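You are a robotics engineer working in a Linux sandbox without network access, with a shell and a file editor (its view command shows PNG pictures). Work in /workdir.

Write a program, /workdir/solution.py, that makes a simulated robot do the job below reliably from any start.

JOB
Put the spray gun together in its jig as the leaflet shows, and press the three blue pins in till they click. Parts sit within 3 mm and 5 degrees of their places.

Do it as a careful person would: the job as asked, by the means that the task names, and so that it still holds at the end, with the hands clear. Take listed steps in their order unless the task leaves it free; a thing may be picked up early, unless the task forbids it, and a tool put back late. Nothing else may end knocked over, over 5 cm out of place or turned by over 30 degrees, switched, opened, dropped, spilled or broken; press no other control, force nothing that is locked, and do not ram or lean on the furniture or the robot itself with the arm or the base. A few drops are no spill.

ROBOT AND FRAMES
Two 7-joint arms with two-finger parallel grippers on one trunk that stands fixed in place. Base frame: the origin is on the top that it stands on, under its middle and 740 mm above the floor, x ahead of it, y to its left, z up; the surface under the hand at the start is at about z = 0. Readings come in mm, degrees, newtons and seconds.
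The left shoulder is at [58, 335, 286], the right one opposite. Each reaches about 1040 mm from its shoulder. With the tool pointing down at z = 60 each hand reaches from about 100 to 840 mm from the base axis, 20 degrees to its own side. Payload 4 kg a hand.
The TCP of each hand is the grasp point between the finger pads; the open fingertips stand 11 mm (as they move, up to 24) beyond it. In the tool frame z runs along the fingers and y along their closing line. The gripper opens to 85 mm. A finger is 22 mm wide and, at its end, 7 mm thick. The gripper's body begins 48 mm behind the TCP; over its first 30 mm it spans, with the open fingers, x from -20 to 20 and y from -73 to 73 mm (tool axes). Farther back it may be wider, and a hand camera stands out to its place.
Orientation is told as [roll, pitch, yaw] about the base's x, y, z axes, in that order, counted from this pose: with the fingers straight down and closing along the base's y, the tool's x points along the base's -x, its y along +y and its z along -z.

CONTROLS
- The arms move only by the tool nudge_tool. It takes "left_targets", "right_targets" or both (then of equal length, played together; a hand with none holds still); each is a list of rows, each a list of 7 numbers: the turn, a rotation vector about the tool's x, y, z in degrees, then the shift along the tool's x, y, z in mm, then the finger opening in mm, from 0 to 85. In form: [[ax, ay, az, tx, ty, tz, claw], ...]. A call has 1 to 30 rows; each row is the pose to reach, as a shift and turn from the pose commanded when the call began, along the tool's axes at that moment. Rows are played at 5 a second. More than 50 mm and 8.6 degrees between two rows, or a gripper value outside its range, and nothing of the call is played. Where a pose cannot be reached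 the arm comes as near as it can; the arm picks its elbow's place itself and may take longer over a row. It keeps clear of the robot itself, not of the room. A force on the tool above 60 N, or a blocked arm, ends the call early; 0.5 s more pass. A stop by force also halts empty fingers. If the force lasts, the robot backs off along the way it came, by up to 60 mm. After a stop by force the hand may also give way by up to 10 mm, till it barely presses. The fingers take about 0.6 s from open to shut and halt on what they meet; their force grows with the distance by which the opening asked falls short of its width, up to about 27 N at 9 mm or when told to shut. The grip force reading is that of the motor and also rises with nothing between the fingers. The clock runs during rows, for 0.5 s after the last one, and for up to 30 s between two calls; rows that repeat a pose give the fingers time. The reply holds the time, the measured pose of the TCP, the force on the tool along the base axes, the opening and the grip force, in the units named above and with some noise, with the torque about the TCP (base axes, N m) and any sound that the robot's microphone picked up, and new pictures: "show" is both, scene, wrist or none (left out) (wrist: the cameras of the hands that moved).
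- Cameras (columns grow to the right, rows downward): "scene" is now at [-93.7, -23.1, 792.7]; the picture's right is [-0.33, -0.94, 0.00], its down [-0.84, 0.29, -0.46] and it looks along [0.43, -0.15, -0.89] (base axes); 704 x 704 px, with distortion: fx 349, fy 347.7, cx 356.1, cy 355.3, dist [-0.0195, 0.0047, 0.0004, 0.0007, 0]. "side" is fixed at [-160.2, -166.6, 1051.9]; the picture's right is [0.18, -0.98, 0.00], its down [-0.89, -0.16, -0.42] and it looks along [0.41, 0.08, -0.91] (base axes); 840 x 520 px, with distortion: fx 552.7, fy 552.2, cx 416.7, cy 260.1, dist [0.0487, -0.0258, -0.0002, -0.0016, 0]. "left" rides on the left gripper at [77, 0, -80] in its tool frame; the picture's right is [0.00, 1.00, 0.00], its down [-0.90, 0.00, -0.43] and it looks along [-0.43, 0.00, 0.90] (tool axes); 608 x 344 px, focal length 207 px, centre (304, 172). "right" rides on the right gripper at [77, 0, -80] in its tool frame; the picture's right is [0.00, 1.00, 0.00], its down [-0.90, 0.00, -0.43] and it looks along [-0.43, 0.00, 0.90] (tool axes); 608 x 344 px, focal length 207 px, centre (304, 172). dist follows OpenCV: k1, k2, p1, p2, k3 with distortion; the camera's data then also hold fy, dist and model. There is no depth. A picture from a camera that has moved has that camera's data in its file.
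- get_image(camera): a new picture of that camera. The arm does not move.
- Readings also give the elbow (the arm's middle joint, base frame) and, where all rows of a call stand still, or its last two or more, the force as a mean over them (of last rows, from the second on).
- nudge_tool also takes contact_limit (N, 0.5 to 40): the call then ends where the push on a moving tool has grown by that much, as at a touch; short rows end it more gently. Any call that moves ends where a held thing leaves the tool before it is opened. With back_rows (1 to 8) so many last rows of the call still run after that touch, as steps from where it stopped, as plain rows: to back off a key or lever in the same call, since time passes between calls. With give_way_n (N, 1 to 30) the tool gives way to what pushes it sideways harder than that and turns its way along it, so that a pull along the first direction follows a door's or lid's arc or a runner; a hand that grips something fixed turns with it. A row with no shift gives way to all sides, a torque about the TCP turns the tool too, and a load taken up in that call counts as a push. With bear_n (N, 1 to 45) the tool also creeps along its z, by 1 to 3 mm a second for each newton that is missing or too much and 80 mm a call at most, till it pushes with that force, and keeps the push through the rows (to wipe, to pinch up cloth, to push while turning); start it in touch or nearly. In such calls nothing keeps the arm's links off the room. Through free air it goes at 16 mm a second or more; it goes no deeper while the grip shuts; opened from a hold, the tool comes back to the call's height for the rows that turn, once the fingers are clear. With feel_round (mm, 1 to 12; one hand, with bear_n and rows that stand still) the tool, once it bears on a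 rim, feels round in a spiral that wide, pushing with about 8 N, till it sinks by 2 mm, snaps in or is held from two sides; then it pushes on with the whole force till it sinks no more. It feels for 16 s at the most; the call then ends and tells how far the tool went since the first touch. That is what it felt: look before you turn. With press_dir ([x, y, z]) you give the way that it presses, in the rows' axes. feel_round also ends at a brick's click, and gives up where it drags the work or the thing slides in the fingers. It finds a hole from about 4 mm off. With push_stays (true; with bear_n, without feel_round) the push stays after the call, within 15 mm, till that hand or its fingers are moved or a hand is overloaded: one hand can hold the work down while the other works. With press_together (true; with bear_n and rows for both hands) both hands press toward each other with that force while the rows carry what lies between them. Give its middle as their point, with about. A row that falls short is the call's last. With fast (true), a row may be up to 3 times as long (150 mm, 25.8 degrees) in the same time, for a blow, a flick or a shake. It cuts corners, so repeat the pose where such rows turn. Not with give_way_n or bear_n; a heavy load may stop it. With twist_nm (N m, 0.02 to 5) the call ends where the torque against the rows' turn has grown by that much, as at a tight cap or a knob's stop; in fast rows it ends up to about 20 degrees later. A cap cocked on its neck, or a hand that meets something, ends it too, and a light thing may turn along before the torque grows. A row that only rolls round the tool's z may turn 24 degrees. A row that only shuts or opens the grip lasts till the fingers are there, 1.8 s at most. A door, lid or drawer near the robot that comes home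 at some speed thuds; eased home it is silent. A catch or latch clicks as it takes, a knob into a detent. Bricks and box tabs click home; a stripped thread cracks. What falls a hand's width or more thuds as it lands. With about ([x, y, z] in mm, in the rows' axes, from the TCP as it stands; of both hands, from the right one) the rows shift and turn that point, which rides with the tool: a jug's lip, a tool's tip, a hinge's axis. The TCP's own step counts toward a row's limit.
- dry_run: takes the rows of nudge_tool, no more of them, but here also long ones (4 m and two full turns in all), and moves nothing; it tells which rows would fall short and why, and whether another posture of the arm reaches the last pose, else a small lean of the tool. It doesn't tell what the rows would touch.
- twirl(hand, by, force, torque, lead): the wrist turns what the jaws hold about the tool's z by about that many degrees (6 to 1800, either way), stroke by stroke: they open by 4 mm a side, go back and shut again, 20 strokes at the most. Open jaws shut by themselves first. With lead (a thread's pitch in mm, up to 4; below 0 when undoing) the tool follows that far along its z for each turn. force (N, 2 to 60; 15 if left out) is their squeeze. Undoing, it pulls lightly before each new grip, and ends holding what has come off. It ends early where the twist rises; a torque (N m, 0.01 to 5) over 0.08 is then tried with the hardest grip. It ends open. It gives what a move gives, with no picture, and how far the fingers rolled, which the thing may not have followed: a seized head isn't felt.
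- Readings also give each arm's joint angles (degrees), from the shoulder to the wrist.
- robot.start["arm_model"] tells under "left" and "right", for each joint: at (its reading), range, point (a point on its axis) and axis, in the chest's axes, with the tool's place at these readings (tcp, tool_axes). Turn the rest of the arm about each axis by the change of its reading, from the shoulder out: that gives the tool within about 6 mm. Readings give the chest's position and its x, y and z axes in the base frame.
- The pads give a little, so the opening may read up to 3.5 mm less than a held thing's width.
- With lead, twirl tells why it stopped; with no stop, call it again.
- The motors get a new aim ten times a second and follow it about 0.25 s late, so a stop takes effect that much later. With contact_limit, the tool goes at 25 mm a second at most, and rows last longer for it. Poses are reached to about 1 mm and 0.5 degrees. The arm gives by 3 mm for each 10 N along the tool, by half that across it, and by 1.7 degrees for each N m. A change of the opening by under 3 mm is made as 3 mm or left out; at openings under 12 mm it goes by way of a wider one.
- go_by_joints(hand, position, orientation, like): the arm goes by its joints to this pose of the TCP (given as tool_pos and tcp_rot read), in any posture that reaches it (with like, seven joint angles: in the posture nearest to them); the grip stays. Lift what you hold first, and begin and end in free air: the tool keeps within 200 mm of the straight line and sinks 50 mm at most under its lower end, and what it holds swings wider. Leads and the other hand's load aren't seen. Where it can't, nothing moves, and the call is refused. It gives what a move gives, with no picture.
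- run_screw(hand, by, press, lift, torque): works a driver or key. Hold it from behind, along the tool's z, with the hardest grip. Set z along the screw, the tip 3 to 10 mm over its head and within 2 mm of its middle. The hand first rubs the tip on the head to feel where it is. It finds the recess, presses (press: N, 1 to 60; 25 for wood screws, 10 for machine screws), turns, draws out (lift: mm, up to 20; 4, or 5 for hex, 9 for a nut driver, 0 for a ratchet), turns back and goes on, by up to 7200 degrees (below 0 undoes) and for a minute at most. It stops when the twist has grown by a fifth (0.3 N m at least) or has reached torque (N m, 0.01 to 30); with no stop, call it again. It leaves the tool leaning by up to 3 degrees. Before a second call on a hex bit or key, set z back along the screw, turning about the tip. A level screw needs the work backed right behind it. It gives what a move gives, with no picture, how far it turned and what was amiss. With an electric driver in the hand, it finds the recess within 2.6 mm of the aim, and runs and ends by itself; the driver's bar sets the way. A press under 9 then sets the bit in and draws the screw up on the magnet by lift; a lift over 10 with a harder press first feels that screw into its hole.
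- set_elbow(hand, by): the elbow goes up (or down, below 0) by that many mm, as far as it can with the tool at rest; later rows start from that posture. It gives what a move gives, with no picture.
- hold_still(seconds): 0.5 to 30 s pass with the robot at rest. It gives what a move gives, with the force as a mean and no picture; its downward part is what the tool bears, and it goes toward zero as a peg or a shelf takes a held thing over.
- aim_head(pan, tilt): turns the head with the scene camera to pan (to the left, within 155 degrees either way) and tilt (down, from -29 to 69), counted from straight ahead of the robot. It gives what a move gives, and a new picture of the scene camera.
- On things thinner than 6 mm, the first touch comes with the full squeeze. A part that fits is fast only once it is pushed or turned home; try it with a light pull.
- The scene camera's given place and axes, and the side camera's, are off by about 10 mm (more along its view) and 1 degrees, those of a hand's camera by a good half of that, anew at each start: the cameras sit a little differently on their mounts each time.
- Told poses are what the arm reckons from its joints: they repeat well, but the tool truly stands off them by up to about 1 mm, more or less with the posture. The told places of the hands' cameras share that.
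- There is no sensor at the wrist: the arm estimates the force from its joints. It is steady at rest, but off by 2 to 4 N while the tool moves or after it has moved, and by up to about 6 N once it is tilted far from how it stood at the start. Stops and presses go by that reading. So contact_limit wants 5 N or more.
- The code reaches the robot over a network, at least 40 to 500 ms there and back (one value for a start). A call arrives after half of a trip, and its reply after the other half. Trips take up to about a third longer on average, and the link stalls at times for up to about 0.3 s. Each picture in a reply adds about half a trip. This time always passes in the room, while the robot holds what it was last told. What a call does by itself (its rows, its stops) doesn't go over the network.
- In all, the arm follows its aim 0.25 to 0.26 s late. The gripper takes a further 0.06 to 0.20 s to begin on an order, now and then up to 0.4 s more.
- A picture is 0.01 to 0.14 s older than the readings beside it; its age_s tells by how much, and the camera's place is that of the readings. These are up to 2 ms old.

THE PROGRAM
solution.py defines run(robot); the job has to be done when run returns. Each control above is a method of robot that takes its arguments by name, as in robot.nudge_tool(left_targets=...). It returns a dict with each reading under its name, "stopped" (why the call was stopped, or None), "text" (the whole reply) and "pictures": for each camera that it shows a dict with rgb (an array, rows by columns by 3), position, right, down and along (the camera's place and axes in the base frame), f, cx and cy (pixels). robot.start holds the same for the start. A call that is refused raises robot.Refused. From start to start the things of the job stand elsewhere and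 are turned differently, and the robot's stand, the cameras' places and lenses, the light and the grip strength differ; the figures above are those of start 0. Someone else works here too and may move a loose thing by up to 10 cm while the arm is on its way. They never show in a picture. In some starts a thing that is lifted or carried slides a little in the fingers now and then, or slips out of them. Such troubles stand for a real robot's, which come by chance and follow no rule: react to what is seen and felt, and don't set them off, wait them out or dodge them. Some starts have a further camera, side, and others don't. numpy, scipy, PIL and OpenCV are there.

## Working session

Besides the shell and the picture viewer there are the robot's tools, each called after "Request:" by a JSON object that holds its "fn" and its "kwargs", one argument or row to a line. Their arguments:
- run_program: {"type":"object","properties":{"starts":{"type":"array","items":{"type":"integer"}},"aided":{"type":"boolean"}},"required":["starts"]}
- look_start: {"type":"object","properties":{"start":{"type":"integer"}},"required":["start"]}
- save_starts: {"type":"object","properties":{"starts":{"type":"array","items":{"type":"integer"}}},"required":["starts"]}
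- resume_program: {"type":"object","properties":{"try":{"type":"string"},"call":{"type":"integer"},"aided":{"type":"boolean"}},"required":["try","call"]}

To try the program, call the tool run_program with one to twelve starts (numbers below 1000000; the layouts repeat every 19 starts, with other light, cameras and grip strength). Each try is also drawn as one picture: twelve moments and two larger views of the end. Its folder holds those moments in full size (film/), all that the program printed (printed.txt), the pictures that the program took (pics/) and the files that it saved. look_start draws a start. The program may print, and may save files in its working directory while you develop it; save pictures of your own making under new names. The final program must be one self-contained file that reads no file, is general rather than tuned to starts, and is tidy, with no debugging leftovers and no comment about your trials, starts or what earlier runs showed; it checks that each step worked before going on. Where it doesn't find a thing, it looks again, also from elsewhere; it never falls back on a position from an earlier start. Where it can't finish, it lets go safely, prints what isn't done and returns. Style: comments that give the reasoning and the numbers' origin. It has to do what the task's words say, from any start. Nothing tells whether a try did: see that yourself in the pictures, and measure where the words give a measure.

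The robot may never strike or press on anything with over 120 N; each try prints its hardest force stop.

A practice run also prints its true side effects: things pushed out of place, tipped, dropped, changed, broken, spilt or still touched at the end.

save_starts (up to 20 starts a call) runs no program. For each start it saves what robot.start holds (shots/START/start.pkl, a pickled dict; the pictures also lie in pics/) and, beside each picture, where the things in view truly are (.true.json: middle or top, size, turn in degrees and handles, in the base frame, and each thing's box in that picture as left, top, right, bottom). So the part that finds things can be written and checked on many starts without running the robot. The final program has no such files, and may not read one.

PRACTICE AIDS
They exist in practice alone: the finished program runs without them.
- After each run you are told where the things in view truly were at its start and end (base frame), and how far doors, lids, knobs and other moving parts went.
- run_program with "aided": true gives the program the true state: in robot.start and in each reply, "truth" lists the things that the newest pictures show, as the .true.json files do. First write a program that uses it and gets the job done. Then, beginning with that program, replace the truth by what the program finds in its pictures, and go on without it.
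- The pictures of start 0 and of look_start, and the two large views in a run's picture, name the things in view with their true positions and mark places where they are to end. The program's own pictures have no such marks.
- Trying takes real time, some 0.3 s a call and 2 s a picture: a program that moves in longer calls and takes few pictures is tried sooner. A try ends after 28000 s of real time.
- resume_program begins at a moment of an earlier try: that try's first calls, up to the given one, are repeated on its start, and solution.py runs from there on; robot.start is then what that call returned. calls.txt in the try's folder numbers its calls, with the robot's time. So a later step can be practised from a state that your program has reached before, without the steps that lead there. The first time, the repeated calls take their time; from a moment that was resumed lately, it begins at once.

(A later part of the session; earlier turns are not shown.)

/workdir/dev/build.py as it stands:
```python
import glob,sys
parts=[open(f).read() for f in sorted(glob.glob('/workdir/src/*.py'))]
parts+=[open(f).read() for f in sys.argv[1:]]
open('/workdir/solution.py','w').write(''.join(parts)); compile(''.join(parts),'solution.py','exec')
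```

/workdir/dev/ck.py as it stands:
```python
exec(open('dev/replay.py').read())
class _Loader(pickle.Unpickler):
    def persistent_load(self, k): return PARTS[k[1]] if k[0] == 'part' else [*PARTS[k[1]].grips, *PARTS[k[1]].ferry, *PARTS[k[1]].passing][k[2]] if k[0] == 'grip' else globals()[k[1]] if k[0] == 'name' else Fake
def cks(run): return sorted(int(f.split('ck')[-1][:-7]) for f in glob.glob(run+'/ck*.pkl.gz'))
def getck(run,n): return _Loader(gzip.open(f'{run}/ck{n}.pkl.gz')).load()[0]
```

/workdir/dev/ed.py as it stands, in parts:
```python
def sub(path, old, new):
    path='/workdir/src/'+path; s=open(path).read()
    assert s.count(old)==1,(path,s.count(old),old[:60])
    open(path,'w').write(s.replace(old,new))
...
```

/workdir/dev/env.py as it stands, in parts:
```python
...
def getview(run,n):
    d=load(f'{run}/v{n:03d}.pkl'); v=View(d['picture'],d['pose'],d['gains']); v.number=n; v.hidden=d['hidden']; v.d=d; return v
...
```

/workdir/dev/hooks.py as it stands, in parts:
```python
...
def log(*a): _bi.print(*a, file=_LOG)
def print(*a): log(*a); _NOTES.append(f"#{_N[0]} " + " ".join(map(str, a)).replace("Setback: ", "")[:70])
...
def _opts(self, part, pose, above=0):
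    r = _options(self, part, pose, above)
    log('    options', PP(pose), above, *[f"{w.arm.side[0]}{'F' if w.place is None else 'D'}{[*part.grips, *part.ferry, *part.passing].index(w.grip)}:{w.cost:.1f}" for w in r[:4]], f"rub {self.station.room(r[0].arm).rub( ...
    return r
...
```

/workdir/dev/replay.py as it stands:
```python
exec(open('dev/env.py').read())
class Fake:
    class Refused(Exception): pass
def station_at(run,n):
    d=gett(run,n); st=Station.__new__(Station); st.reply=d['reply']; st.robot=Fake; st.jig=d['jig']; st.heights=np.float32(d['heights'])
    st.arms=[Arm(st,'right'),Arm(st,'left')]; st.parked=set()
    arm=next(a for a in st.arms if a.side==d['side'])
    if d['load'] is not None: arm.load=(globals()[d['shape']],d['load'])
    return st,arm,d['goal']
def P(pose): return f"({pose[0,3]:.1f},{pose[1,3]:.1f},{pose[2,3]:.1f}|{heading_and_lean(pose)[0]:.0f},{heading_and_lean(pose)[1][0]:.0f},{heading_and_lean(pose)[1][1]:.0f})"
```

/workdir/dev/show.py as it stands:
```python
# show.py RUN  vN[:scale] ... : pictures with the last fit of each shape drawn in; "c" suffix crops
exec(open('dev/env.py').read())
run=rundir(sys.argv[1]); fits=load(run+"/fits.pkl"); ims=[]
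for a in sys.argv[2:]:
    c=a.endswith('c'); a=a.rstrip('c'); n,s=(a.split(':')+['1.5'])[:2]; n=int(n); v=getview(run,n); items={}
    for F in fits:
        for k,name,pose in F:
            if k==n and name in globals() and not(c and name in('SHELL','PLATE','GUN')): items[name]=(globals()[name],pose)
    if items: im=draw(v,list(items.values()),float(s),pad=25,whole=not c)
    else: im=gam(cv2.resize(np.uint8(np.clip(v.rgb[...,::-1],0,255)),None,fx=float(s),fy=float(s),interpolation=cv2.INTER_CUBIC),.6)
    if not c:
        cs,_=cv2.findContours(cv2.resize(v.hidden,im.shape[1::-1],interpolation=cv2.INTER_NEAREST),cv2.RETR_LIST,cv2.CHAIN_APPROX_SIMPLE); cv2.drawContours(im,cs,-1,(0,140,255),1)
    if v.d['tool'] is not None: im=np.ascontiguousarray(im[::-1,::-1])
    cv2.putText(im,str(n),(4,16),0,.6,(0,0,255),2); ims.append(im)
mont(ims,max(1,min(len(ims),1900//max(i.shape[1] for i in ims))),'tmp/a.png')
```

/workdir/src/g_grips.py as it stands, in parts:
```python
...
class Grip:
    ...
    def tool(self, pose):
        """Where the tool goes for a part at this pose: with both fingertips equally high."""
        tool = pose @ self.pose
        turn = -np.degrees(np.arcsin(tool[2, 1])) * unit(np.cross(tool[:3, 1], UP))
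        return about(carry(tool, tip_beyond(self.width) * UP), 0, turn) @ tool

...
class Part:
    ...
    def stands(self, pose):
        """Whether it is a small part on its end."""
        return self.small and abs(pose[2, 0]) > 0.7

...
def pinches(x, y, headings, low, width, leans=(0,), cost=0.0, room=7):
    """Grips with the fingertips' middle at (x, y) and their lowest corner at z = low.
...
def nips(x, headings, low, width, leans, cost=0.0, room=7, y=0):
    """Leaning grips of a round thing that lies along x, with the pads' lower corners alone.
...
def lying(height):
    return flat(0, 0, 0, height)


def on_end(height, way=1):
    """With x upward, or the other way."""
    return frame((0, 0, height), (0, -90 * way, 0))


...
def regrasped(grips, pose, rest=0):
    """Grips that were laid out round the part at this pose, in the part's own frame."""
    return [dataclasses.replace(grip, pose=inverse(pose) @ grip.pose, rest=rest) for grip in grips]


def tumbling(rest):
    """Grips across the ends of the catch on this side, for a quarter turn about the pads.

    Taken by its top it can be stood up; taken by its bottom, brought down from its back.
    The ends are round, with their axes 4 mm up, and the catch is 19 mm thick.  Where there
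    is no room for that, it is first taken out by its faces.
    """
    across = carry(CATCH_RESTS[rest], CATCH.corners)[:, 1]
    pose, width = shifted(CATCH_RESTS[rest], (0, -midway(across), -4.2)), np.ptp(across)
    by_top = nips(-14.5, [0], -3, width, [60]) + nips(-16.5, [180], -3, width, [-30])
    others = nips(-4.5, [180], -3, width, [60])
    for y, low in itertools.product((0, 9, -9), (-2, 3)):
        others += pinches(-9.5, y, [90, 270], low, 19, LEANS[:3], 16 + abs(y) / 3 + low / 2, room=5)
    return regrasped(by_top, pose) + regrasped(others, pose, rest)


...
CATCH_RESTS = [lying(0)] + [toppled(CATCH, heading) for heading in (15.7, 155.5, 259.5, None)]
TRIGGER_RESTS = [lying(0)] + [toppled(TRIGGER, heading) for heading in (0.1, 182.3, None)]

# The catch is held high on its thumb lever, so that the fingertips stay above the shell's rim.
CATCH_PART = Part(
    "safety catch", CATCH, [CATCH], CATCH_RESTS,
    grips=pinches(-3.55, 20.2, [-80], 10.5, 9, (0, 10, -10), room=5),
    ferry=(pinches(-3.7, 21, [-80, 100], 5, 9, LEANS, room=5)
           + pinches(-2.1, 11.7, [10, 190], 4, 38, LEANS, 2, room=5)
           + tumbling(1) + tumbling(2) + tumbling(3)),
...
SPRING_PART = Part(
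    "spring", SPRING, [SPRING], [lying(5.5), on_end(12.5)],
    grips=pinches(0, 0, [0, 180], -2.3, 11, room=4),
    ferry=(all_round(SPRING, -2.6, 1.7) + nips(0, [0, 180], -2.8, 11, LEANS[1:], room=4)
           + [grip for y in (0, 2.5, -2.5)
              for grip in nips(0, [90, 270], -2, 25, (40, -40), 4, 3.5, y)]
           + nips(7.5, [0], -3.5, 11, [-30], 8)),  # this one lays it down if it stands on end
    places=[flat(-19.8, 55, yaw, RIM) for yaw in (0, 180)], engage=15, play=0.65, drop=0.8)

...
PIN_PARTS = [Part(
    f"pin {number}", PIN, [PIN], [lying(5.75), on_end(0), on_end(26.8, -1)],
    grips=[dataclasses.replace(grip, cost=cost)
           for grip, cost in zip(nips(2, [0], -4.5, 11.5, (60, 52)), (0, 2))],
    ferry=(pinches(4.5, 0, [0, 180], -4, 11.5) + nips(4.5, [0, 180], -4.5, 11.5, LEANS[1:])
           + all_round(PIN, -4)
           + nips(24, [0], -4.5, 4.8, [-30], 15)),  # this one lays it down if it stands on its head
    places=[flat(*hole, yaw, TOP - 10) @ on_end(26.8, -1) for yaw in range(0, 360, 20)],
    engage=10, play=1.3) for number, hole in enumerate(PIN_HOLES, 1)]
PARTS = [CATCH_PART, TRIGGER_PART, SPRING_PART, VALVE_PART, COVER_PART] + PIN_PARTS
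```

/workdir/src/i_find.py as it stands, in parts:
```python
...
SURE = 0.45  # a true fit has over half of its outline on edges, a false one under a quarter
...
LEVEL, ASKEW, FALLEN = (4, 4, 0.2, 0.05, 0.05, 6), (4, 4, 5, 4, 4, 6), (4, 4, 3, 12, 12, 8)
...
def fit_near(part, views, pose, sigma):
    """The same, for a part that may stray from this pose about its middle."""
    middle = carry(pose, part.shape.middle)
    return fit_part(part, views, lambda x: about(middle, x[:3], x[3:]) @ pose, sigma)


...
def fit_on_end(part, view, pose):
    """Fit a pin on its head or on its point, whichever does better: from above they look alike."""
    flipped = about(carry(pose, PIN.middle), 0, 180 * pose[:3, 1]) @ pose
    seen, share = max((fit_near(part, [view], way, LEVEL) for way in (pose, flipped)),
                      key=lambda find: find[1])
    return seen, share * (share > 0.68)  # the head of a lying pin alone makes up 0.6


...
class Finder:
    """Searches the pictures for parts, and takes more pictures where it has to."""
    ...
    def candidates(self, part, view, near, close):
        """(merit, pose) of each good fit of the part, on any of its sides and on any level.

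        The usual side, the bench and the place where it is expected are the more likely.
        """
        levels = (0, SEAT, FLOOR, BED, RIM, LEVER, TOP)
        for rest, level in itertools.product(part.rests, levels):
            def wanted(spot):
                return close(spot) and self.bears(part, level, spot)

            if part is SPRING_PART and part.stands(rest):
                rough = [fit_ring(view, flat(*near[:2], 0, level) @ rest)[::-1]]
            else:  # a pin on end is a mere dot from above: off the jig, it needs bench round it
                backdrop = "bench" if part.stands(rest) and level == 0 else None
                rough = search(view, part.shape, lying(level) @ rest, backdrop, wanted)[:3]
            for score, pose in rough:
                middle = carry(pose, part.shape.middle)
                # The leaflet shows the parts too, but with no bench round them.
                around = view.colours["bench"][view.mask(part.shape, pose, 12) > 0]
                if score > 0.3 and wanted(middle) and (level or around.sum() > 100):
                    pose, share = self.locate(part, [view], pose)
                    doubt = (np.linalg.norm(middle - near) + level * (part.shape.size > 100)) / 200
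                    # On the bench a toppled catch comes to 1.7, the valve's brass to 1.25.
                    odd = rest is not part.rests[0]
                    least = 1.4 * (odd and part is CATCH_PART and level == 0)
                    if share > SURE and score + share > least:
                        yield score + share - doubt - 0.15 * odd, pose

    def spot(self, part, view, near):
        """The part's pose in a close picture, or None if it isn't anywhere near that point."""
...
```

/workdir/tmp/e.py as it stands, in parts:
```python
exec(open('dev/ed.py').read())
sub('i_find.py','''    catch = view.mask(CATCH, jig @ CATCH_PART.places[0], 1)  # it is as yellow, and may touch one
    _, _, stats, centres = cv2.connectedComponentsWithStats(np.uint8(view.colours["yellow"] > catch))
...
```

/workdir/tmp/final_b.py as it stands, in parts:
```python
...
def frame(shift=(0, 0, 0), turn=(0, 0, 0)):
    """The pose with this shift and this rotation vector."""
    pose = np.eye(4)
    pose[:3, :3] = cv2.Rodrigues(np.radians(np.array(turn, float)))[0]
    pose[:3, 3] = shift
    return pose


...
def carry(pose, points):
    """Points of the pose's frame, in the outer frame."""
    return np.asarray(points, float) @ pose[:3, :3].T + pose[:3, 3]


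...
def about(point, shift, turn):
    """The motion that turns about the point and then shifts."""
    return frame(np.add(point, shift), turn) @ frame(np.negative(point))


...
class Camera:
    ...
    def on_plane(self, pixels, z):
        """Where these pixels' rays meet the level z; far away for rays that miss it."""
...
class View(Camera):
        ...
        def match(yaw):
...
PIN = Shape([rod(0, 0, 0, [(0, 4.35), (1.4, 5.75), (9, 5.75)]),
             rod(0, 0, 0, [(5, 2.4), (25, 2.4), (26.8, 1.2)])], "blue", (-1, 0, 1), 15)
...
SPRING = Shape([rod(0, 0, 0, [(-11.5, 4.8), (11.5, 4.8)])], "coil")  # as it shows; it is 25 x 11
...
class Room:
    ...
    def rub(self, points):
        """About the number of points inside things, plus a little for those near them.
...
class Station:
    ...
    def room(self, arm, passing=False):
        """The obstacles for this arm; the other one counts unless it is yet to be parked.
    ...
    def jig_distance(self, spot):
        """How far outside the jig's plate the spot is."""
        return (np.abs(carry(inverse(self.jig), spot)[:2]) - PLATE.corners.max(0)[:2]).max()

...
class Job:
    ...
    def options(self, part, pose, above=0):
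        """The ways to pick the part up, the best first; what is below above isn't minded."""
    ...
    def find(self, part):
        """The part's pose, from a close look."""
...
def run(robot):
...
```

```bash
cd /workdir && grep -n "fit v" runs/045_start143/log.txt | awk -F'fit v' '{print $2}' | awk '$1>=296 && $1<=348' | cut -c1-80 | tr '\n' ';' | cut -c1-3000; echo; awk '/===== pin 2/{f=1} f' runs/045_start143/log.txt | grep TRUTH | tr -s ' ' | tr '\n' ';' | cut -c1-1500; python3 dev/show.py 45_140 287 && cp tmp/a.png tmp/b.png; python3 dev/show.py 45_143 303 307 341 160 && python3 -c "
import cv2,numpy as np
a=cv2.imread('tmp/a.png');b=cv2.imread('tmp/b.png');print(a.shape,b.shape)
c=np.zeros((b.shape[0],a.shape[1],3),np.uint8);c[:,:b.shape[1]]=b;cv2.imwrite('tmp/a.png',np.vstack([a,c]))"
```

```text
304 PIN [ 0.   0.4  0.  -0.5  1. ] 0.42/36;304 PIN [ 0.  0. -0.  0.  0.  0.] 1.00/21;304 PIN [ 2.   2.5 -0.  -0.   0.   0.2] 0.62/21;304 PIN [ 0.9  0.5 -0.  -0.   0.   0.2] 0.62/21;304 PIN [-1.  -2.1 -0.   0.   0.  -0. ] 1.00/21;307 PIN [-0.2  0.1 -0.   0.  -0.  -0. ] 0.68/22;307 PIN [-1.2  3.5 -0.  -0.   0.   0.2] 0.52/23;312 PLATE [0.7 0.1 0.  0.5] 0.99/171;312 PLATE+GUN [-0.  -0.  -0.   0.1 -0.6 -0.3 -0.2  0.3] 1.00/172 0.91/366;317 PIN [ 1.6 -0.2 -0.   1.   0.3] 0.26/31;317 PIN [-0.1 -0.1  0.   0.   0.  -0. ] 0.76/17;317 PIN [ 1.3 -0.4 -0.   0.   0.  -0.3] 0.56/18;317 PIN [ 1.8 -1.  -0.   0.   0.  -0.4] 0.61/18;317 PIN [ 0.5 -0.7  0.   0.   0.   0.1] 0.76/17;323 PIN [ 0.8  1.3  0.   0.1 -0.1] 0.08/26;336 PIN [ 1.  -2.3 -0.  -7.  -0.1] 0.47/34;336 PIN [ 0.7 -2.1 -0.  -5.5 -0.1] 0.47/34;336 PIN [ 1.6 -1.5 -0.  -0.   0.   0.3] 0.58/31;336 PIN [ 5.2 -0.7 -0.  -0.   0.   0.2] 0.23/30;336 PIN [ 0.  -0.  -0.  -0.   0.   0.5] 0.55/31;336 PIN [ 3.2 -2.6 -0.   0.   0.   0.1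] 0.23/30;336 PIN [-0.2 -0.6  0.   0.   0.  -0. ] 0.23/30;336 PIN [-3.1  1.9  0.  -0.   0.   0.4] 0.58/31;338 PIN [-0.3  0.4 -0.   2.  -0.6] 0.38/34;338 PIN [-0.4  0.4 -0.  -0.  -0.   0.4] 1.00/18;338 PIN [-2.5  1.7 -0.  -0.  -0.  -0.4] 0.55/20;338 PIN [-0.9  0.2 -0.  -0.  -0.  -0.4] 0.55/20;338 PIN [ 1.2 -1.2 -0.  -0.  -0.   0.4] 1.00/18;341 PIN [ 1.2 -1.2  0.  -0.   0.   0.1] 0.67/21;341 PIN [-3.   2.6 -0.  -0.  -0.   0.7] 0.48/23;343 PLATE [-0.3 -1.1  0.2  0.1] 0.99/159;343 PLATE+GUN [-0.  -0.   0.   0.  -0.5 -0.5 -0.   0.1] 0.99/159 0.85/260;345 PIN [-0.4 -1.2 -0.   0.8 -0.4] 0.35/31;345 PIN [-0.8 -0.5 -0.   0.   0.   0.8] 1.00/17;345 PIN [-0.8 -0.8 -0.   0.  -0.  -0.1] 0.61/18;345 PIN [-0.8 -0.8 -0.   0.  -0.  -0.1] 0.61/18;345 PIN [-0.8 -0.5 -0.   0.   0.   0.8] 1.00/17;347 PIN [ 0.9 -3.   0.  -0.   0.   0.3] 0.57/21;347 PIN [-0.9  3.  -0.  -0.   0.   0.2] 0.39/23;

 TRUTH push pin [214, 219, 6, 116, 90]; TRUTH push pin [214, 219, 54, 117, 90]; TRUTH push pin [297, -30, 52, 25, 59]; TRUTH push pin [324, -97, 54, 0, 46]; TRUTH push pin [401, -225, 59, -52, 23]; TRUTH push pin [425, -260, 60, -66, 18]; TRUTH push pin [421, -232, 48, -65, 18]; TRUTH push pin [441, -215, 47, -32, 180]; TRUTH push pin [441, -215, 61, -33, 179]; TRUTH push pin [198, -118, 56, -37, 87]; TRUTH push pin [185, -113, 6, -37, 90]; TRUTH push pin [186, -112, 53, -37, 90]; TRUTH push pin [290, -170, 51, -59, 57]; TRUTH push pin [317, -186, 51, -66, 46]; TRUTH push pin [346, -205, 53, -73, 35]; TRUTH push pin [374, -223, 55, -81, 23]; TRUTH push pin [427, -260, 61, -100, 1]; TRUTH push pin [427, -261, 38, -101, 1]; TRUTH push pin [427, -261, 25, -102, 1];Traceback (most recent call last):
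  File "/workdir/dev/show.py", line 5, in <module>
    c=a.endswith('c'); a=a.rstrip('c'); n,s=(a.split(':')+['1.5'])[:2]; n=int(n); v=getview(run,n); items={}
                                                                                    ~~~~~~~^^^^^^^
  File "<string>", line 22, in getview
  File "/workdir/dev/vw.py", line 2, in load
    def load(f): return pickle.load(open(f,'rb'))
                                    ~~~~^^^^^^^^
FileNotFoundError: [Errno 2] No such file or directory: 'runs/045_start143/v303.pkl'
```

```bash
cd /workdir && python3 dev/show.py 45_143 304 307 341 && python3 -c "
import cv2,numpy as np
a=cv2.imread('tmp/a.png');b=cv2.imread('tmp/b.png');print(a.shape,b.shape)
a[-b.shape[0]:,-b.shape[1]:]=b;cv2.imwrite('tmp/a.png',a)"; sed -n '/===== pin 1/,/===== pin 2/p' runs/045_start143/log.txt | grep -v ' [lr] go \|fit v' | cut -c1-170 | head -120
```

```text
(1032, 1824, 3) (516, 912, 3)
===== pin 1 at call 92
    options (493.3,-98.5,5.8|[  0.   0. -66.]) 120 rD0:4.7 rD1:5.1 lD0:9.3 lD1:9.4 rub 12.4
    options (492.8,-99.5,6.4|[  2.3   3.6 -64.2]) 0 rD0:4.7 rD1:4.7 lD1:9.1 lD0:9.4 rub 0.9
  #102 302s r nu (488.7,-89.7,26.1|115,1,60) gap 25.6 F[-1, -2, 5] TOUCH 
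  #103 303s r nu (488.8,-89.7,26.1|115,0,60) gap 25.6 F[-1, -3, 9]  
  #104 305s r nu (488.7,-89.5,25.9|115,0,60) gap 25.6 F[-1, -3, 14]  
Setback: the fingers don't get down to the pin 1.
  #105 308s r nu (480.1,-75.3,57.5|115,-0,60) gap 85.3 F[-1, -3, 2]  
===== pin 1 at call 105
    options (492.8,-99.1,5.7|[  0.    0.  -64.7]) 120 lD0:11.4 rD0:11.8 lD1:12.0 rD1:13.0 rub 1.2
    options (493.5,-98.9,6.4|[  2.5   4.  -64.6]) 0 lD1:6.8 lD0:7.7 rD1:15.0 rD0:16.8 rub 0.2
  #126 383s l nu (489.5,-91.5,24.3|115,0,52) gap 25.2 F[0, 1, 1]  
  #127 385s l nu (489.5,-91.5,24.4|115,0,52) gap 12.0 F[0, 1, 1]  
      TRUTH push pin [499, -112, 6, 22, 90]
  #128 387s l nu (489.7,-91.1,72.5|115,0,52) gap 12.0 F[1, 2, 2] off[0.3 0.6 0.1]  
      TRUTH push pin [499, -112, 54, 22, 90]
      TRUTH push pin [463, -119, 59, 58, 70]
   REFUSED go_by_joints [ 417. -107.   84.] [  41.   38.    0.  118. -120.   20.  -35.] go_by_joints was refused: it found no way there; nothing moved
      TRUTH push pin [431, -123, 60, 117, 21]
      TRUTH push pin [425, -123, 61, 130, 11]
  #132 402s l nu (423.0,-139.5,72.3|-70,-0,-38) gap 12.5 F[0, 0, 1] off[ 0.1  1.9 -0.5]  
      TRUTH push pin [431, -156, 50, 130, 11]
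  #133 404s l nu (423.0,-139.5,72.4|-70,-0,-38) gap 20.9 F[0, 0, 1] off[-0.6 -3.6  4. ]  
      TRUTH push pin [427, -161, 47, 125, 23]
  #134 406s l nu (423.2,-139.5,103.1|-70,-0,-38) gap 20.9 F[1, 1, 1]  
      TRUTH push pin [368, -208, 11, -153, 78]
  #135 407s l nu (423.1,-139.6,102.9|-70,-0,-38) gap 0.0 F[1, 1, 1]  
Setback: DROP pin 1.
  #136 408s l nu (423.1,-139.6,102.9|-70,-0,-38) gap 6.0 F[1, 1, 1]  
  #137 411s l nu (419.3,-129.8,143.6|-70,0,-38) gap 85.3 F[0, 0, 2]  
===== pin 1 at call 137
    blob v140 (423.3,-124.5,50.4|[ 69.3  69.2 -69.3]) moved [0. 0.] 0.0
    sits pin 1 False
    options (416.1,-157.1,5.8|[0. 0. 0.]) 120 lD1:6.4 lF2:15.0 lF3:15.0 lF12:16.0 rub 120.8
    options (357.0,-213.8,12.6|[-1.2  5.3 26.2]) 0 lF61:62.0 lF26:62.0 rF26:63.7 rF61:63.7 rub 19.0
  #145 430s l nu (333.5,-208.3,69.4|180,0,25) gap 0.0 F[2, -1, 1]  
  #148 447s l nu (362.1,-216.2,41.4|-19,-0,0) gap 0.0 F[-1, 1, 6]  
      TRUTH push pin [368, -212, 12, 122, 90]
  #149 451s l nu (331.2,-217.5,33.1|-19,0,0) gap 0.0 F[0, -1, -1]  
      TRUTH push pin [350, -220, 20, 45, 180]
  #150 454s l nu (331.3,-216.9,79.2|-19,-0,0) gap 0.0 F[0, 0, 0]  
DRAG pin 1
    dragged from (357.0,-213.8,12.6|[-1.2  5.3 26.2]) to (329.2,-220.7,12.6|[ 0.   0.  26.2])
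    options (329.2,-220.7,12.6|[ 0.   0.  26.2]) 120 lF2:16.2 lF3:16.2 lF12:17.1 lF48:17.1 rub 33.6
  #152 460s l nu (358.5,-184.8,71.0|60,-0,25) gap 85.3 F[-2, -1, 0]  
    options (350.8,-219.7,6.0|[ -8.  -89.7  -8. ]) 0 lF84:49.8 lF84:50.6 rF84:52.4 rF84:53.0 rub 7.1
  #158 473s l nu (354.1,-202.1,41.9|80,-0,60) gap 18.3 F[-2, 3, 1] TOUCH 
      TRUTH trigger [354, -197, 20, -91, 0]
  #159 475s l nu (353.7,-201.6,42.1|80,-0,60) gap 18.3 F[-2, 2, 8]  
  #160 477s l nu (354.1,-201.6,42.1|80,0,61) gap 18.3 F[-3, 3, 2] TOUCH 
Setback: the fingers don't get down to the pin 1.
  #161 480s l nu (356.1,-185.7,78.1|80,-0,60) gap 85.3 F[-2, 2, 1]  
===== pin 1 at call 161
    blob v163 (423.4,-124.3,50.5|[ 69.4  69.2 -69.4]) moved [0. 0.] 0.0
    sits pin 1 False
    options (349.9,-221.6,6.0|[-76.4 -64.4 -76.4]) 120 lF84:37.1 lF84:37.8 rF84:38.0 rF84:39.2 rub 23.9
    options (350.3,-219.6,6.0|[-15.5 -89.  -15.5]) 0 lF84:50.4 lF84:50.6 rF84:50.9 rF84:54.7 rub 6.5
  #173 512s l nu (336.3,-205.4,44.7|130,-0,60) gap 18.3 F[0, 0, 2] TOUCH 
Setback: the fingers don't get down to the pin 1.
  #174 515s l nu (326.4,-191.8,80.8|130,0,60) gap 85.3 F[1, 2, 1]  
===== pin 1 at call 174
    blob v177 (423.4,-124.4,50.7|[ 69.5  69.1 -69.5]) moved [0. 0.] 0.0
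    sits pin 1 False
    options (350.3,-220.3,6.0|[-38.9 -83.8 -38.9]) 120 rF84:37.6 rF84:38.3 lF84:40.7 rF84:42.3 rub 16.9
    options (350.0,-220.1,6.0|[ -7.8 -89.8  -7.8]) 0 rF84:50.0 rF84:51.8 lF84:58.5 rF84:58.6 rub 5.4
  #186 556s r nu (342.7,-202.3,43.3|110,-0,60) gap 19.2 F[-1, -3, 3] TOUCH 
Setback: the fingers don't get down to the pin 1.
  #187 560s r nu (337.0,-187.0,79.5|111,-0,60) gap 85.3 F[-2, -3, 1]  
===== pin 1 at call 187
    blob v189 (422.2,-124.6,50.5|[ 69.3  69.3 -69.3]) moved [0. 0.] 0.0
    sits pin 1 False
    options (350.2,-222.0,6.0|[-53.9 -77.8 -53.9]) 120 rF84:34.5 rF84:36.2 rF84:40.0 lF84:41.7 rub 19.1
    options (349.7,-219.9,6.0|[ -6.9 -89.8  -6.9]) 0 rF84:55.0 rF84:60.5 lF84:61.8 rF84:63.8 rub 6.2
  #194 575s r nu (352.4,-200.8,42.6|81,0,60) gap 18.8 F[-1, -3, 5] TOUCH 
  #195 577s r nu (352.4,-200.6,42.5|82,0,60) gap 18.8 F[-1, -3, 6] TOUCH 
  #196 578s r nu (352.5,-200.8,42.5|82,0,60) gap 18.8 F[-2, -4, 5] TOUCH 
Setback: the fingers don't get down to the pin 1.
  #197 581s r nu (354.9,-185.4,78.5|82,-0,60) gap 84.8 F[-2, -4, 3]  
===== pin 1 at call 197
    blob v199 (422.4,-124.6,50.6|[ 69.2  69.3 -69.2]) moved [0. 0.] 0.0
    sits pin 1 False
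    options (349.4,-221.9,6.0|[-75.5 -65.  -75.5]) 120 rF84:34.5 rF84:36.0 lF84:41.6 rF84:43.1 rub 20.0
    options (105.0,51.4,5.8|[  0.    0.  148.5]) 120 rD0:3.6 rD1:4.4 lD0:6.7 lD1:7.9 rub 15.7
    options (104.9,50.6,6.5|[ -6.4   1.6 152.3]) 0 rD0:3.2 rD1:6.4 lD0:6.6 lD1:10.0 rub 0.0
  #209 622s r nu (113.5,46.3,22.5|-28,0,60) gap 25.6 F[-1, 2, 3]  
  #210 624s r nu (113.4,46.2,22.5|-28,0,60) gap 12.0 F[-1, 2, 3]  
      TRUTH push pin [93, 57, 6, -120, 90]
  #211 626s r nu (113.6,46.2,70.7|-28,0,60) gap 12.0 F[-2, 2, 0] off[-0.4 -0.1 -0.8]  
      TRUTH push pin [93, 57, 54, -119, 90]
      TRUTH push pin [238, -27, 56, 23, 45]
      TRUTH push pin [422, -123, 62, -116, 4]
  #215 641s r nu (423.0,-142.5,61.7|90,0,-30) gap 12.0 F[0, -1, 3] off[-1.  -0.1 -0.1]  
      TRUTH push pin [423, -125, 38, -117, 2]
    lower pin 1 short 0.6
  #216 643s r nu (422.9,-141.4,60.7|90,0,-30) gap 18.3 F[0, 0, 0] off[-0.5 -0.2 -1.5]  
  #217 646s r nu (422.3,-150.6,103.5|90,-0,-30) gap 85.3 F[0, 0, -1]  
    blob v218 (422.6,-123.0,50.0|[ 69.2  69.4 -69.2]) moved [0.6 1.5] 0.9
    sits pin 1 True
  #220 653s r nu (422.2,-124.4,83.6|30,0,0) gap 0.0 F[0, -2, 1]  
  #221 659s r nu (422.6,-123.6,62.8|30,0,0) gap 0.0 F[-1, -2, 3] TOUCH snap
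      TRUTH push pin [423, -125, 25, -117, 0]
  #222 662s r nu (421.8,-124.9,97.8|30,-0,-0) gap 84.8 F[0, 0, 0]  
===== pin 2 at call 222
```

View /workdir/tmp/a.png

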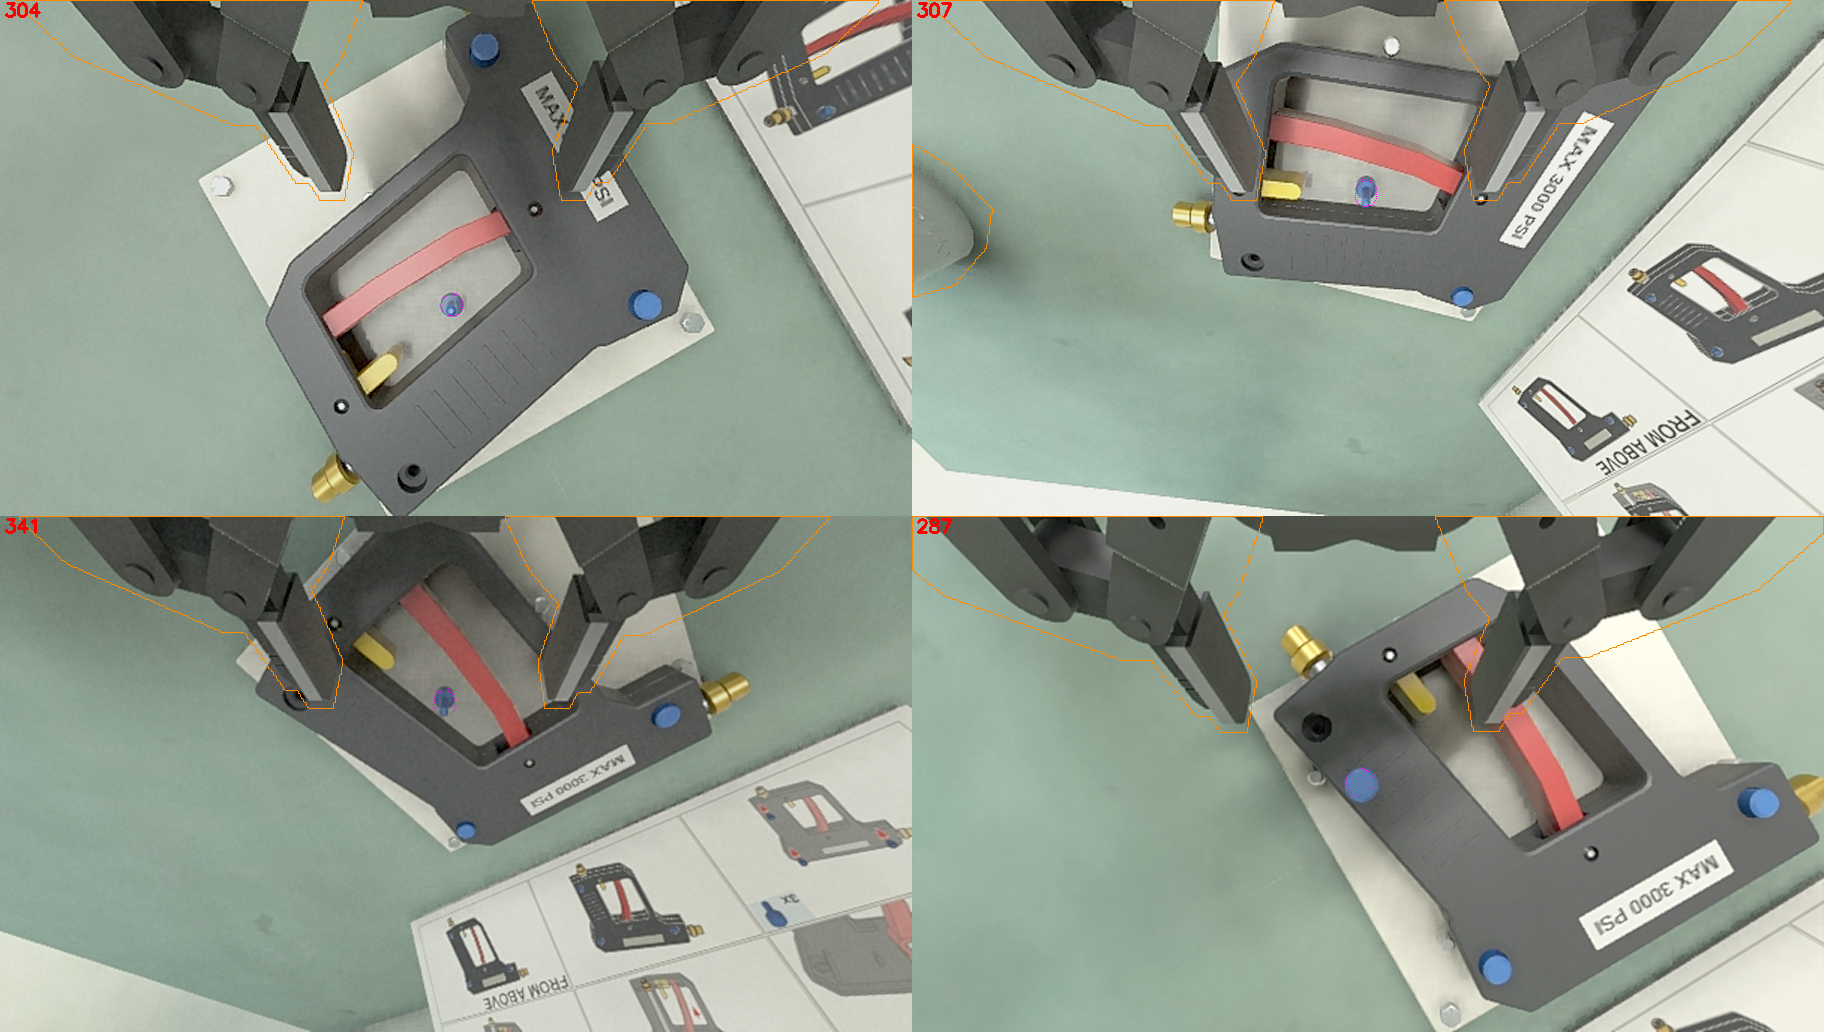

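```bash
cd /workdir && cat > tmp/pincand.py <<'E'
import sys,re
exec(open('dev/ck.py').read())
def fit_on_end(part, view, pose):
    flipped = about(carry(pose, PIN.middle), 0, 180 * pose[:3, 1]) @ pose
    return max((fit_near(part, [view], way, LEVEL) for way in (pose, flipped)), key=lambda find: find[1])
_loc=Finder.locate; LAST=[0]
def _l(self,*a):
    r=_loc(self,*a); LAST[0]=r[1]; return r
Finder.locate=_l
def one(run):
    out=[]; L=open(run+'/log.txt').read().split('\n')
    C=[(m[1],int(m[2])) for m in (re.match(r'===== (.*) at call (\d+)',l) for l in L) if m]
    for (name,a),(_,b) in zip(C,C[1:]+[('',9999)]):
        if not name.startswith('pin'): continue
        try: job=getck(run,a)
        except Exception: continue
        part=next(p for p in PARTS if p.name==name); st=job.station
        pins=[(st.jig@pl)[:3,3] for d,pl in st.fitted.items() if d.shape is PIN]
        for f in sorted(glob.glob(run+'/v*.pkl')):
            n=int(f.split('/v')[-1][:-4])
            if not a<n<=b: continue
            v=getview(run,n)
            if v.d['tool'] is None or v.d['load'] is not None or v.pose[2,2]>-0.85: continue
            near=v.on_plane(np.array([[304.,172]]),6)[0]
            close=lambda spot: np.linalg.norm((spot-near)[:2])<153 and all(np.linalg.norm((spot-p)[:2])>14 for p in pins)
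            T=[t for t in (v.d.get('truth') or []) if t['name']=='push pin']
            for merit,pose in job.finder.candidates(part,v,near,close):
                mid=carry(pose,PIN.middle); kind='lying' if not part.stands(pose) else 'head' if pose[2,0]>0 else 'point'
                tot=merit+np.linalg.norm(mid-near)/200+.15*part.stands(pose)
                t=min(T,key=lambda t:np.linalg.norm(t['centre']-mid)) if T else None
                if t is None: tk,err='nil',999
                else:
                    err=np.linalg.norm(t['centre']-mid); tl=t.get('tilt',0); tk='point' if tl<15 else 'head' if tl>165 else 'lying'
                    if tk=='point' and st.jig_distance(np.array(t['centre']))<0 and t['centre'][2]<41 and t['centre'][2]>23: tk='inhole'
                out.append(f"{run[5:]} {n} {kind} {tk} {'OK' if tk==kind and err<5 else 'BAD'} {err:.0f} jig {int(st.jig_distance(mid)<0)} share {LAST[0]:.2f} total {tot:.2f}")
    return out
if __name__=='__main__':
    import multiprocessing as mp
    runs=[r for p in sys.argv[1:] for r in sorted(glob.glob('runs/'+p)) if os.path.exists(r+'/log.txt')]
    with mp.Pool(2) as pool:
        for o in pool.imap(one,runs):
            if o: print('\n'.join(o),flush=True)
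E
OMP_NUM_THREADS=1 timeout 560 python3 tmp/pincand.py '045*' '044*' '042*' '030*' > tmp/cand.txt 2>&1; wc -l tmp/cand.txt; python3 - <<'E'
import collections,numpy as np
G=collections.defaultdict(list)
for l in open('/workdir/tmp/cand.txt'):
    w=l.split()
    if len(w)<12: print(l); continue
    G[(w[2],w[3] if float(w[5])<40 else 'far',w[4],w[7])].append((float(w[9]),float(w[11])))
for k in sorted(G):
    a=np.array(G[k]); print(k,len(a),'share',np.percentile(a[:,0],[0,10,50,90,100]).round(2),'total',np.percentile(a[:,1],[0,10,50,90,100]).round(2))
E
```

```text
1278 tmp/cand.txt
('head', 'head', 'OK', '0') 4 share [0.95 0.95 0.98 1.   1.  ] total [1.78 1.8  1.87 1.94 1.96]
('head', 'head', 'OK', '1') 88 share [0.5  0.55 0.76 0.85 1.  ] total [0.89 1.17 1.45 1.63 1.97]
('head', 'lying', 'BAD', '0') 528 share [0.45 0.59 0.75 0.86 0.96] total [1.04 1.32 1.53 1.66 1.8 ]
('head', 'lying', 'BAD', '1') 21 share [0.45 0.52 0.7  0.76 0.91] total [0.95 1.13 1.48 1.54 1.75]
('head', 'point', 'BAD', '0') 1 share [0.65 0.65 0.65 0.65 0.65] total [1.26 1.26 1.26 1.26 1.26]
('lying', 'far', 'BAD', '0') 13 share [0.46 0.48 0.5  0.59 0.59] total [0.88 0.89 1.05 1.13 1.13]
('lying', 'head', 'BAD', '0') 1 share [0.53 0.53 0.53 0.53 0.53] total [1.12 1.12 1.12 1.12 1.12]
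('lying', 'head', 'BAD', '1') 17 share [0.47 0.47 0.5  0.57 0.62] total [0.77 0.81 1.05 1.22 1.55]
('lying', 'lying', 'BAD', '0') 1 share [0.71 0.71 0.71 0.71 0.71] total [1.62 1.62 1.62 1.62 1.62]
('lying', 'lying', 'BAD', '1') 2 share [0.81 0.81 0.82 0.83 0.83] total [1.46 1.47 1.51 1.55 1.56]
('lying', 'lying', 'OK', '0') 419 share [0.56 0.74 0.9  1.   1.  ] total [1.4  1.65 1.82 1.94 1.97]
('lying', 'lying', 'OK', '1') 20 share [0.45 0.69 0.82 0.97 1.  ] total [0.95 1.28 1.66 1.92 1.94]
('lying', 'point', 'BAD', '0') 13 share [0.47 0.47 0.5  0.83 1.  ] total [1.27 1.29 1.33 1.71 1.92]
('lying', 'point', 'BAD', '1') 1 share [0.47 0.47 0.47 0.47 0.47] total [1.29 1.29 1.29 1.29 1.29]
('point', 'head', 'BAD', '1') 3 share [0.95 0.96 1.   1.   1.  ] total [1.9  1.9  1.91 1.96 1.97]
('point', 'lying', 'BAD', '0') 54 share [0.45 0.47 0.54 0.75 0.9 ] total [1.01 1.09 1.28 1.55 1.73]
('point', 'lying', 'BAD', '1') 5 share [0.52 0.52 0.55 0.8  0.8 ] total [1.17 1.21 1.27 1.61 1.64]
('point', 'point', 'OK', '0') 58 share [0.55 0.86 1.   1.   1.  ] total [1.21 1.53 1.8  1.93 1.97]
('point', 'point', 'OK', '1') 29 share [0.57 0.6  0.9  1.   1.  ] total [1.14 1.22 1.58 1.93 1.97]
```

```bash
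cd /workdir && python3 - <<'E'
import collections,numpy as np
V=collections.defaultdict(list)
for l in open('tmp/cand.txt'):
    w=l.split(); V[w[0],int(w[1])].append((w[2],w[3],w[4],float(w[5]),int(w[7]),float(w[9]),float(w[11])))
for thr,least in ((0.68,0),(0.68,1.2),(0.55,1.2),(0.45,1.2)):
    C=collections.Counter(); bad=[]
    for k,c in V.items():
        c=[x for x in c if (x[0]=='lying' or x[5]>thr) and (x[4] or x[6]>least)]
        if not c: C['none']+=1; continue
        b=max(c,key=lambda x:x[6]-.15*(x[0]!='lying')); C[b[2]]+=1
        if b[2]=='BAD': bad.append((k,b))
    print(thr,least,C)
    if least and thr!=.55:
        for b in bad: print('   ',b)
E
```

```text
0.68 0 Counter({'OK': 462, 'BAD': 20, 'none': 11})
0.68 1.2 Counter({'OK': 462, 'none': 20, 'BAD': 11})
    (('045_start140', 128), ('lying', 'lying', 'BAD', 5.0, 1, 0.83, 1.46))
    (('045_start140', 133), ('lying', 'lying', 'BAD', 5.0, 1, 0.81, 1.56))
    (('045_start142', 272), ('point', 'head', 'BAD', 0.0, 1, 1.0, 1.97))
    (('045_start143', 113), ('lying', 'lying', 'BAD', 5.0, 0, 0.71, 1.62))
    (('045_start143', 189), ('lying', 'head', 'BAD', 14.0, 1, 0.53, 1.17))
    (('045_start143', 199), ('lying', 'head', 'BAD', 14.0, 1, 0.55, 1.16))
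    (('045_start143', 251), ('point', 'head', 'BAD', 2.0, 1, 0.95, 1.91))
    (('045_start143', 336), ('lying', 'head', 'BAD', 12.0, 1, 0.47, 0.77))
    (('044_start140', 195), ('lying', 'point', 'BAD', 14.0, 0, 1.0, 1.92))
    (('044_start140', 197), ('lying', 'point', 'BAD', 14.0, 0, 0.88, 1.79))
    (('030_start68', 431), ('head', 'lying', 'BAD', 8.0, 0, 0.75, 1.38))
0.55 1.2 Counter({'OK': 470, 'none': 15, 'BAD': 8})
0.45 1.2 Counter({'OK': 476, 'none': 9, 'BAD': 8})
    (('045_start140', 128), ('lying', 'lying', 'BAD', 5.0, 1, 0.83, 1.46))
    (('045_start140', 133), ('lying', 'lying', 'BAD', 5.0, 1, 0.81, 1.56))
    (('045_start142', 272), ('point', 'head', 'BAD', 0.0, 1, 1.0, 1.97))
    (('045_start143', 113), ('lying', 'lying', 'BAD', 5.0, 0, 0.71, 1.62))
    (('045_start143', 251), ('point', 'head', 'BAD', 2.0, 1, 0.95, 1.91))
    (('044_start140', 195), ('lying', 'point', 'BAD', 14.0, 0, 1.0, 1.92))
    (('044_start140', 197), ('lying', 'point', 'BAD', 14.0, 0, 0.88, 1.79))
    (('030_start68', 431), ('head', 'lying', 'BAD', 8.0, 0, 0.75, 1.38))
```

```bash
cd /workdir && python3 - <<'E'
exec(open('dev/ed.py').read())
sub('i_find.py','''    seen, share = max((fit_near(part, [view], way, LEVEL) for way in (pose, flipped)),
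                      key=lambda find: find[1])
    return seen, share * (share > 0.68)  # the head of a lying pin alone makes up 0.6
''','''    finds = [fit_near(part, [view], way, LEVEL) for way in (pose, flipped)]
    return max(finds, key=lambda find: find[1])
''')
sub('i_find.py','''                    # On the bench a toppled catch comes to 1.7, the valve's brass to 1.25.
                    odd = rest is not part.rests[0]
                    least = 1.4 * (odd and part is CATCH_PART and level == 0)
                    if share > SURE and score + share > least:
''','''                    # On the bench a toppled catch comes to 1.7, but the valve's brass to 1.25; a
                    # pin to 1.5 or more, but a sliver of some big blue thing to about 1.
                    odd = rest is not part.rests[0]
                    least = 1.4 * (odd and part is CATCH_PART) + 1.2 * (part.shape is PIN)
                    if share > SURE and (level or score + share > least):
''')
sub('g_grips.py','''def tumbling(rest):''','''def plucks(rests, rest, width, cost):
    """Grips from straight above on the top 6 to 8 mm of a small part on end, for a tight spot."""
    grips = [grip for aside in (0, 5, -5)
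             for grip in pinches(aside, 0, [0], 19, width, (0,), cost + abs(aside) / 4, room=4)]
    return regrasped(grips, rests[rest], rest)


def tumbling(rest):''')
sub('g_grips.py','''for heading in (0.1, 182.3, None)]
''','''for heading in (0.1, 182.3, None)]
SPRING_RESTS = [lying(5.5), on_end(12.5)]
PIN_RESTS = [lying(5.75), on_end(0), on_end(26.8, -1)]
''')
sub('g_grips.py','''[SPRING], [lying(5.5), on_end(12.5)],''','''[SPRING], SPRING_RESTS,''')
sub('g_grips.py','''[PIN], [lying(5.75), on_end(0), on_end(26.8, -1)],''','''[PIN], PIN_RESTS,''')
sub('g_grips.py','''@ on_end(26.8, -1) for yaw''','''@ PIN_RESTS[2] for yaw''')
sub('g_grips.py','''           + nips(7.5, [0], -3.5, 11, [-30], 8)),  # this one lays it down if it stands on end
''','''           + nips(7.5, [0], -3.5, 11, [-30], 8)  # this one lays it down if it stands on end
           + plucks(SPRING_RESTS, 1, 11, 20)),
''')
sub('g_grips.py','''           + nips(24, [0], -4.5, 4.8, [-30], 15)),  # this one lays it down if it stands on its head
''','''           + nips(24, [0], -4.5, 4.8, [-30], 15)  # this one lays it down if it stands on its head
           + plucks(PIN_RESTS, 1, 4.8, 27) + plucks(PIN_RESTS, 2, 11.5, 3)),
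''')
E
awk 'length>100{print FILENAME": "FNR}' src/*.py; ls dev; cat dev/res*.py | head -30; cat > tmp/t.py <<'E'
exec(open('dev/ck.py').read())
def show(job,part,pose):
    r=job.options(part,pose)
    print(*[f"{w.arm.side[0]}{'F' if w.place is None else 'D'}{[*part.grips, *part.ferry, *part.passing].index(w.grip)}:{w.cost:.1f}" for w in r[:8]], f"rub {job.station.room(r[0].arm).rub(carry(r[0].grip.tool(r[0].pose), r[0].grip.points)):.1f}")
job=getck('runs/045_start143',309); part=PIN_PARTS[2]; job.setbacks=[]
for rest in (1,2):
    for xyz in ((350.3,-219.8,6),(345,-215,6),(370,-210,6),(325,-205,6),(330,-272,34),(240,0,0),(200,-100,0)):
        print(rest,xyz,end=' '); show(job,part,frame(xyz)@PIN_RESTS[rest])
job=getck('runs/045_start143',[c for c in cks('runs/045_start143')][2]); print([p.name for p in job.station.fitted])
for xyz in ((350.3,-219.8,6),(370,-210,6),(420,-200,10),(400,-160,10),(240,0,0)):
    print(xyz,end=' '); show(job,SPRING_PART,frame(xyz)@SPRING_RESTS[1])
E
python3 tmp/t.py
```

```text
across.py
base0.py
build.py
bundle.py
cal0.py
ck.py
drag.py
drops.py
drops2.py
ed.py
env.py
feel.py
fit2.py
fitparts.py
fresh.py
geo.py
hooks.py
kin0.py
lg.py
near.py
outlet.py
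replay.py
res.py
same.py
shapes0.py
show.py
stand.py
t_aim.py
t_cal.py
t_coil.py
t_coil2.py
t_coil3.py
t_coil4.py
t_cover.py
t_drag.py
t_first.py
t_inhand.py
t_jigfit.py
t_like.py
t_m.py
t_map.py
t_opt.py
t_pin.py
t_play.py
t_pock.py
t_rect.py
t_rect2.py
t_ref.py
t_repick.py
t_ring.py
t_ring2.py
t_routes.py
t_scene.py
t_scores.py
t_search.py
t_seat.py
t_seat2.py
t_self.py
t_shell.py
t_shell2.py
t_sp2.py
t_spot.py
t_spr.py
t_stub.py
t_tumble.py
t_turns.py
t_up.py
t_v3.py
t_v4.py
t_valve.py
t_valve2.py
t_wall.py
t_way.py
t_way2.py
undef.py
upright.py
vw.py
x1.py
x2.py
x3.py

_CKS = ['030_start66/ck117', '030_start67/ck98', '030_start69/ck191']
def run(robot):
    best = None
    for c in _CKS:
        L = _Loader(_gz.open(f'/workdir/runs/{c}.pkl.gz')); L.robot = robot; j, _ = L.load()
        d = sum(np.abs(np.subtract(j.station.reply[k], robot.start[k])).sum() for k in ('left_tool_pos', 'right_tool_pos') if k in robot.start)
        best = min(best or (1e9,), (d, c))
    job = restore(robot, f'/workdir/runs/{best[1]}.pkl.gz'); job.station.heights = None
    left = job.assemble()
    _bi.print(best, ' | '.join(_NOTES)[-1200:], [p.name for p in left], f"[{_S[0].reply['time_s']:.0f}s]")
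1 (350.3, -219.8, 6) lF86:44.5 lF87:44.5 lF84:44.5 rF84:46.5 rF86:46.5 rF87:46.5 rF84:47.5 lF84:48.3 rub 0.8
1 (345, -215, 6) lF85:43.1 lF85:43.1 lF85:43.9 lF85:43.9 lF86:45.1 lF87:45.1 lF86:45.3 lF87:45.3 rub 0.8
1 (370, -210, 6) lF84:49.2 rF84:52.3 lF86:55.3 lF87:55.3 rF86:56.9 rF87:56.9 lF85:59.3 lF85:60.3 rub 6.9
1 (325, -205, 6) rF84:55.4 rF84:60.4 lF86:64.0 lF87:64.5 rF86:67.0 rF87:67.0 lF86:67.7 lF87:67.7 rub 8.2
1 (330, -272, 34) lF84:33.6 lF84:33.6 lF84:34.1 lF84:34.6 rF84:36.7 rF84:36.8 rF84:36.8 rF84:36.9 rub 0.0
1 (240, 0, 0) lF84:35.4 lF84:35.6 lF84:35.7 rF84:37.3 rF84:38.5 rF84:38.7 lF84:39.9 lF85:40.4 rub 0.0
1 (200, -100, 0) lF84:34.2 lF84:35.6 rF84:37.6 rF84:38.3 rF84:38.4 lF84:39.3 rF84:39.6 lF85:40.6 rub 0.0
2 (350.3, -219.8, 6) lD0:6.4 rD0:8.7 lD1:11.7 rD1:14.4 lD0:16.4 rD0:18.6 lF89:20.5 lF90:20.5 rub 2.5
2 (345, -215, 6) lD1:13.4 rD1:16.1 lF88:19.2 lF88:19.2 rF88:21.4 rF88:21.4 rD0:21.6 rD1:24.3 rub 5.1
2 (370, -210, 6) rD0:16.6 rD1:29.6 rD0:31.5 lF89:33.2 lF90:33.2 rF89:34.8 rF90:34.8 lF88:38.8 rub 6.3
2 (325, -205, 6) rD0:14.2 rD1:15.4 rD0:27.9 rD1:29.6 lD0:37.2 lD0:39.5 rD0:41.0 lD1:41.3 rub 3.4
2 (330, -272, 34) lD0:1.2 lD0:1.3 lD0:1.4 lD0:1.7 lD0:3.0 lD1:3.3 lD1:3.3 lD1:3.4 rub 0.0
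2 (240, 0, 0) lD0:1.1 lD0:1.2 lD0:1.3 lD0:1.4 lD0:1.4 lD0:1.6 lD0:1.7 lD0:1.8 rub 0.0
2 (200, -100, 0) lD0:1.0 lD0:1.2 lD0:1.5 lD0:1.6 lD0:2.2 lD0:2.5 lD0:2.6 lD0:2.7 rub 0.0
['safety catch', 'trigger', 'spring']
(350.3, -219.8, 6) rF94:30.6 rF94:32.3 rF95:34.7 rF95:34.7 rF95:35.1 rF95:35.1 rF96:35.7 rF97:35.7 rub 1.7
(370, -210, 6) rF94:32.2 rF96:39.5 rF97:39.5 lF96:45.9 lF97:45.9 rF96:49.8 rF97:49.8 rF96:51.0 rub 1.9
(420, -200, 10) rF95:35.2 rF95:35.3 rF96:36.3 rF97:36.3 rF96:36.3 rF96:36.3 rF97:36.3 rF97:36.4 rub 0.9
(400, -160, 10) rF95:33.5 rF95:33.5 rF95:33.6 rF95:33.6 rF95:33.6 rF95:33.6 rF95:33.7 rF95:33.7 rub 0.1
(240, 0, 0) rF94:30.0 rF94:30.7 rF95:33.4 rF95:33.4 rF95:33.4 rF95:33.4 rF95:33.4 rF95:33.4 rub 0.0
```

```bash
cd /workdir && sed -i "s#^_CKS = .*#_CKS = ['045_start143/ck161']#" dev/res.py && python3 dev/build.py dev/hooks.py dev/res.py && tail -12 solution.py | head -4
```

```text
Job.lower = _lowered

_CKS = ['045_start143/ck161']
def run(robot):
```

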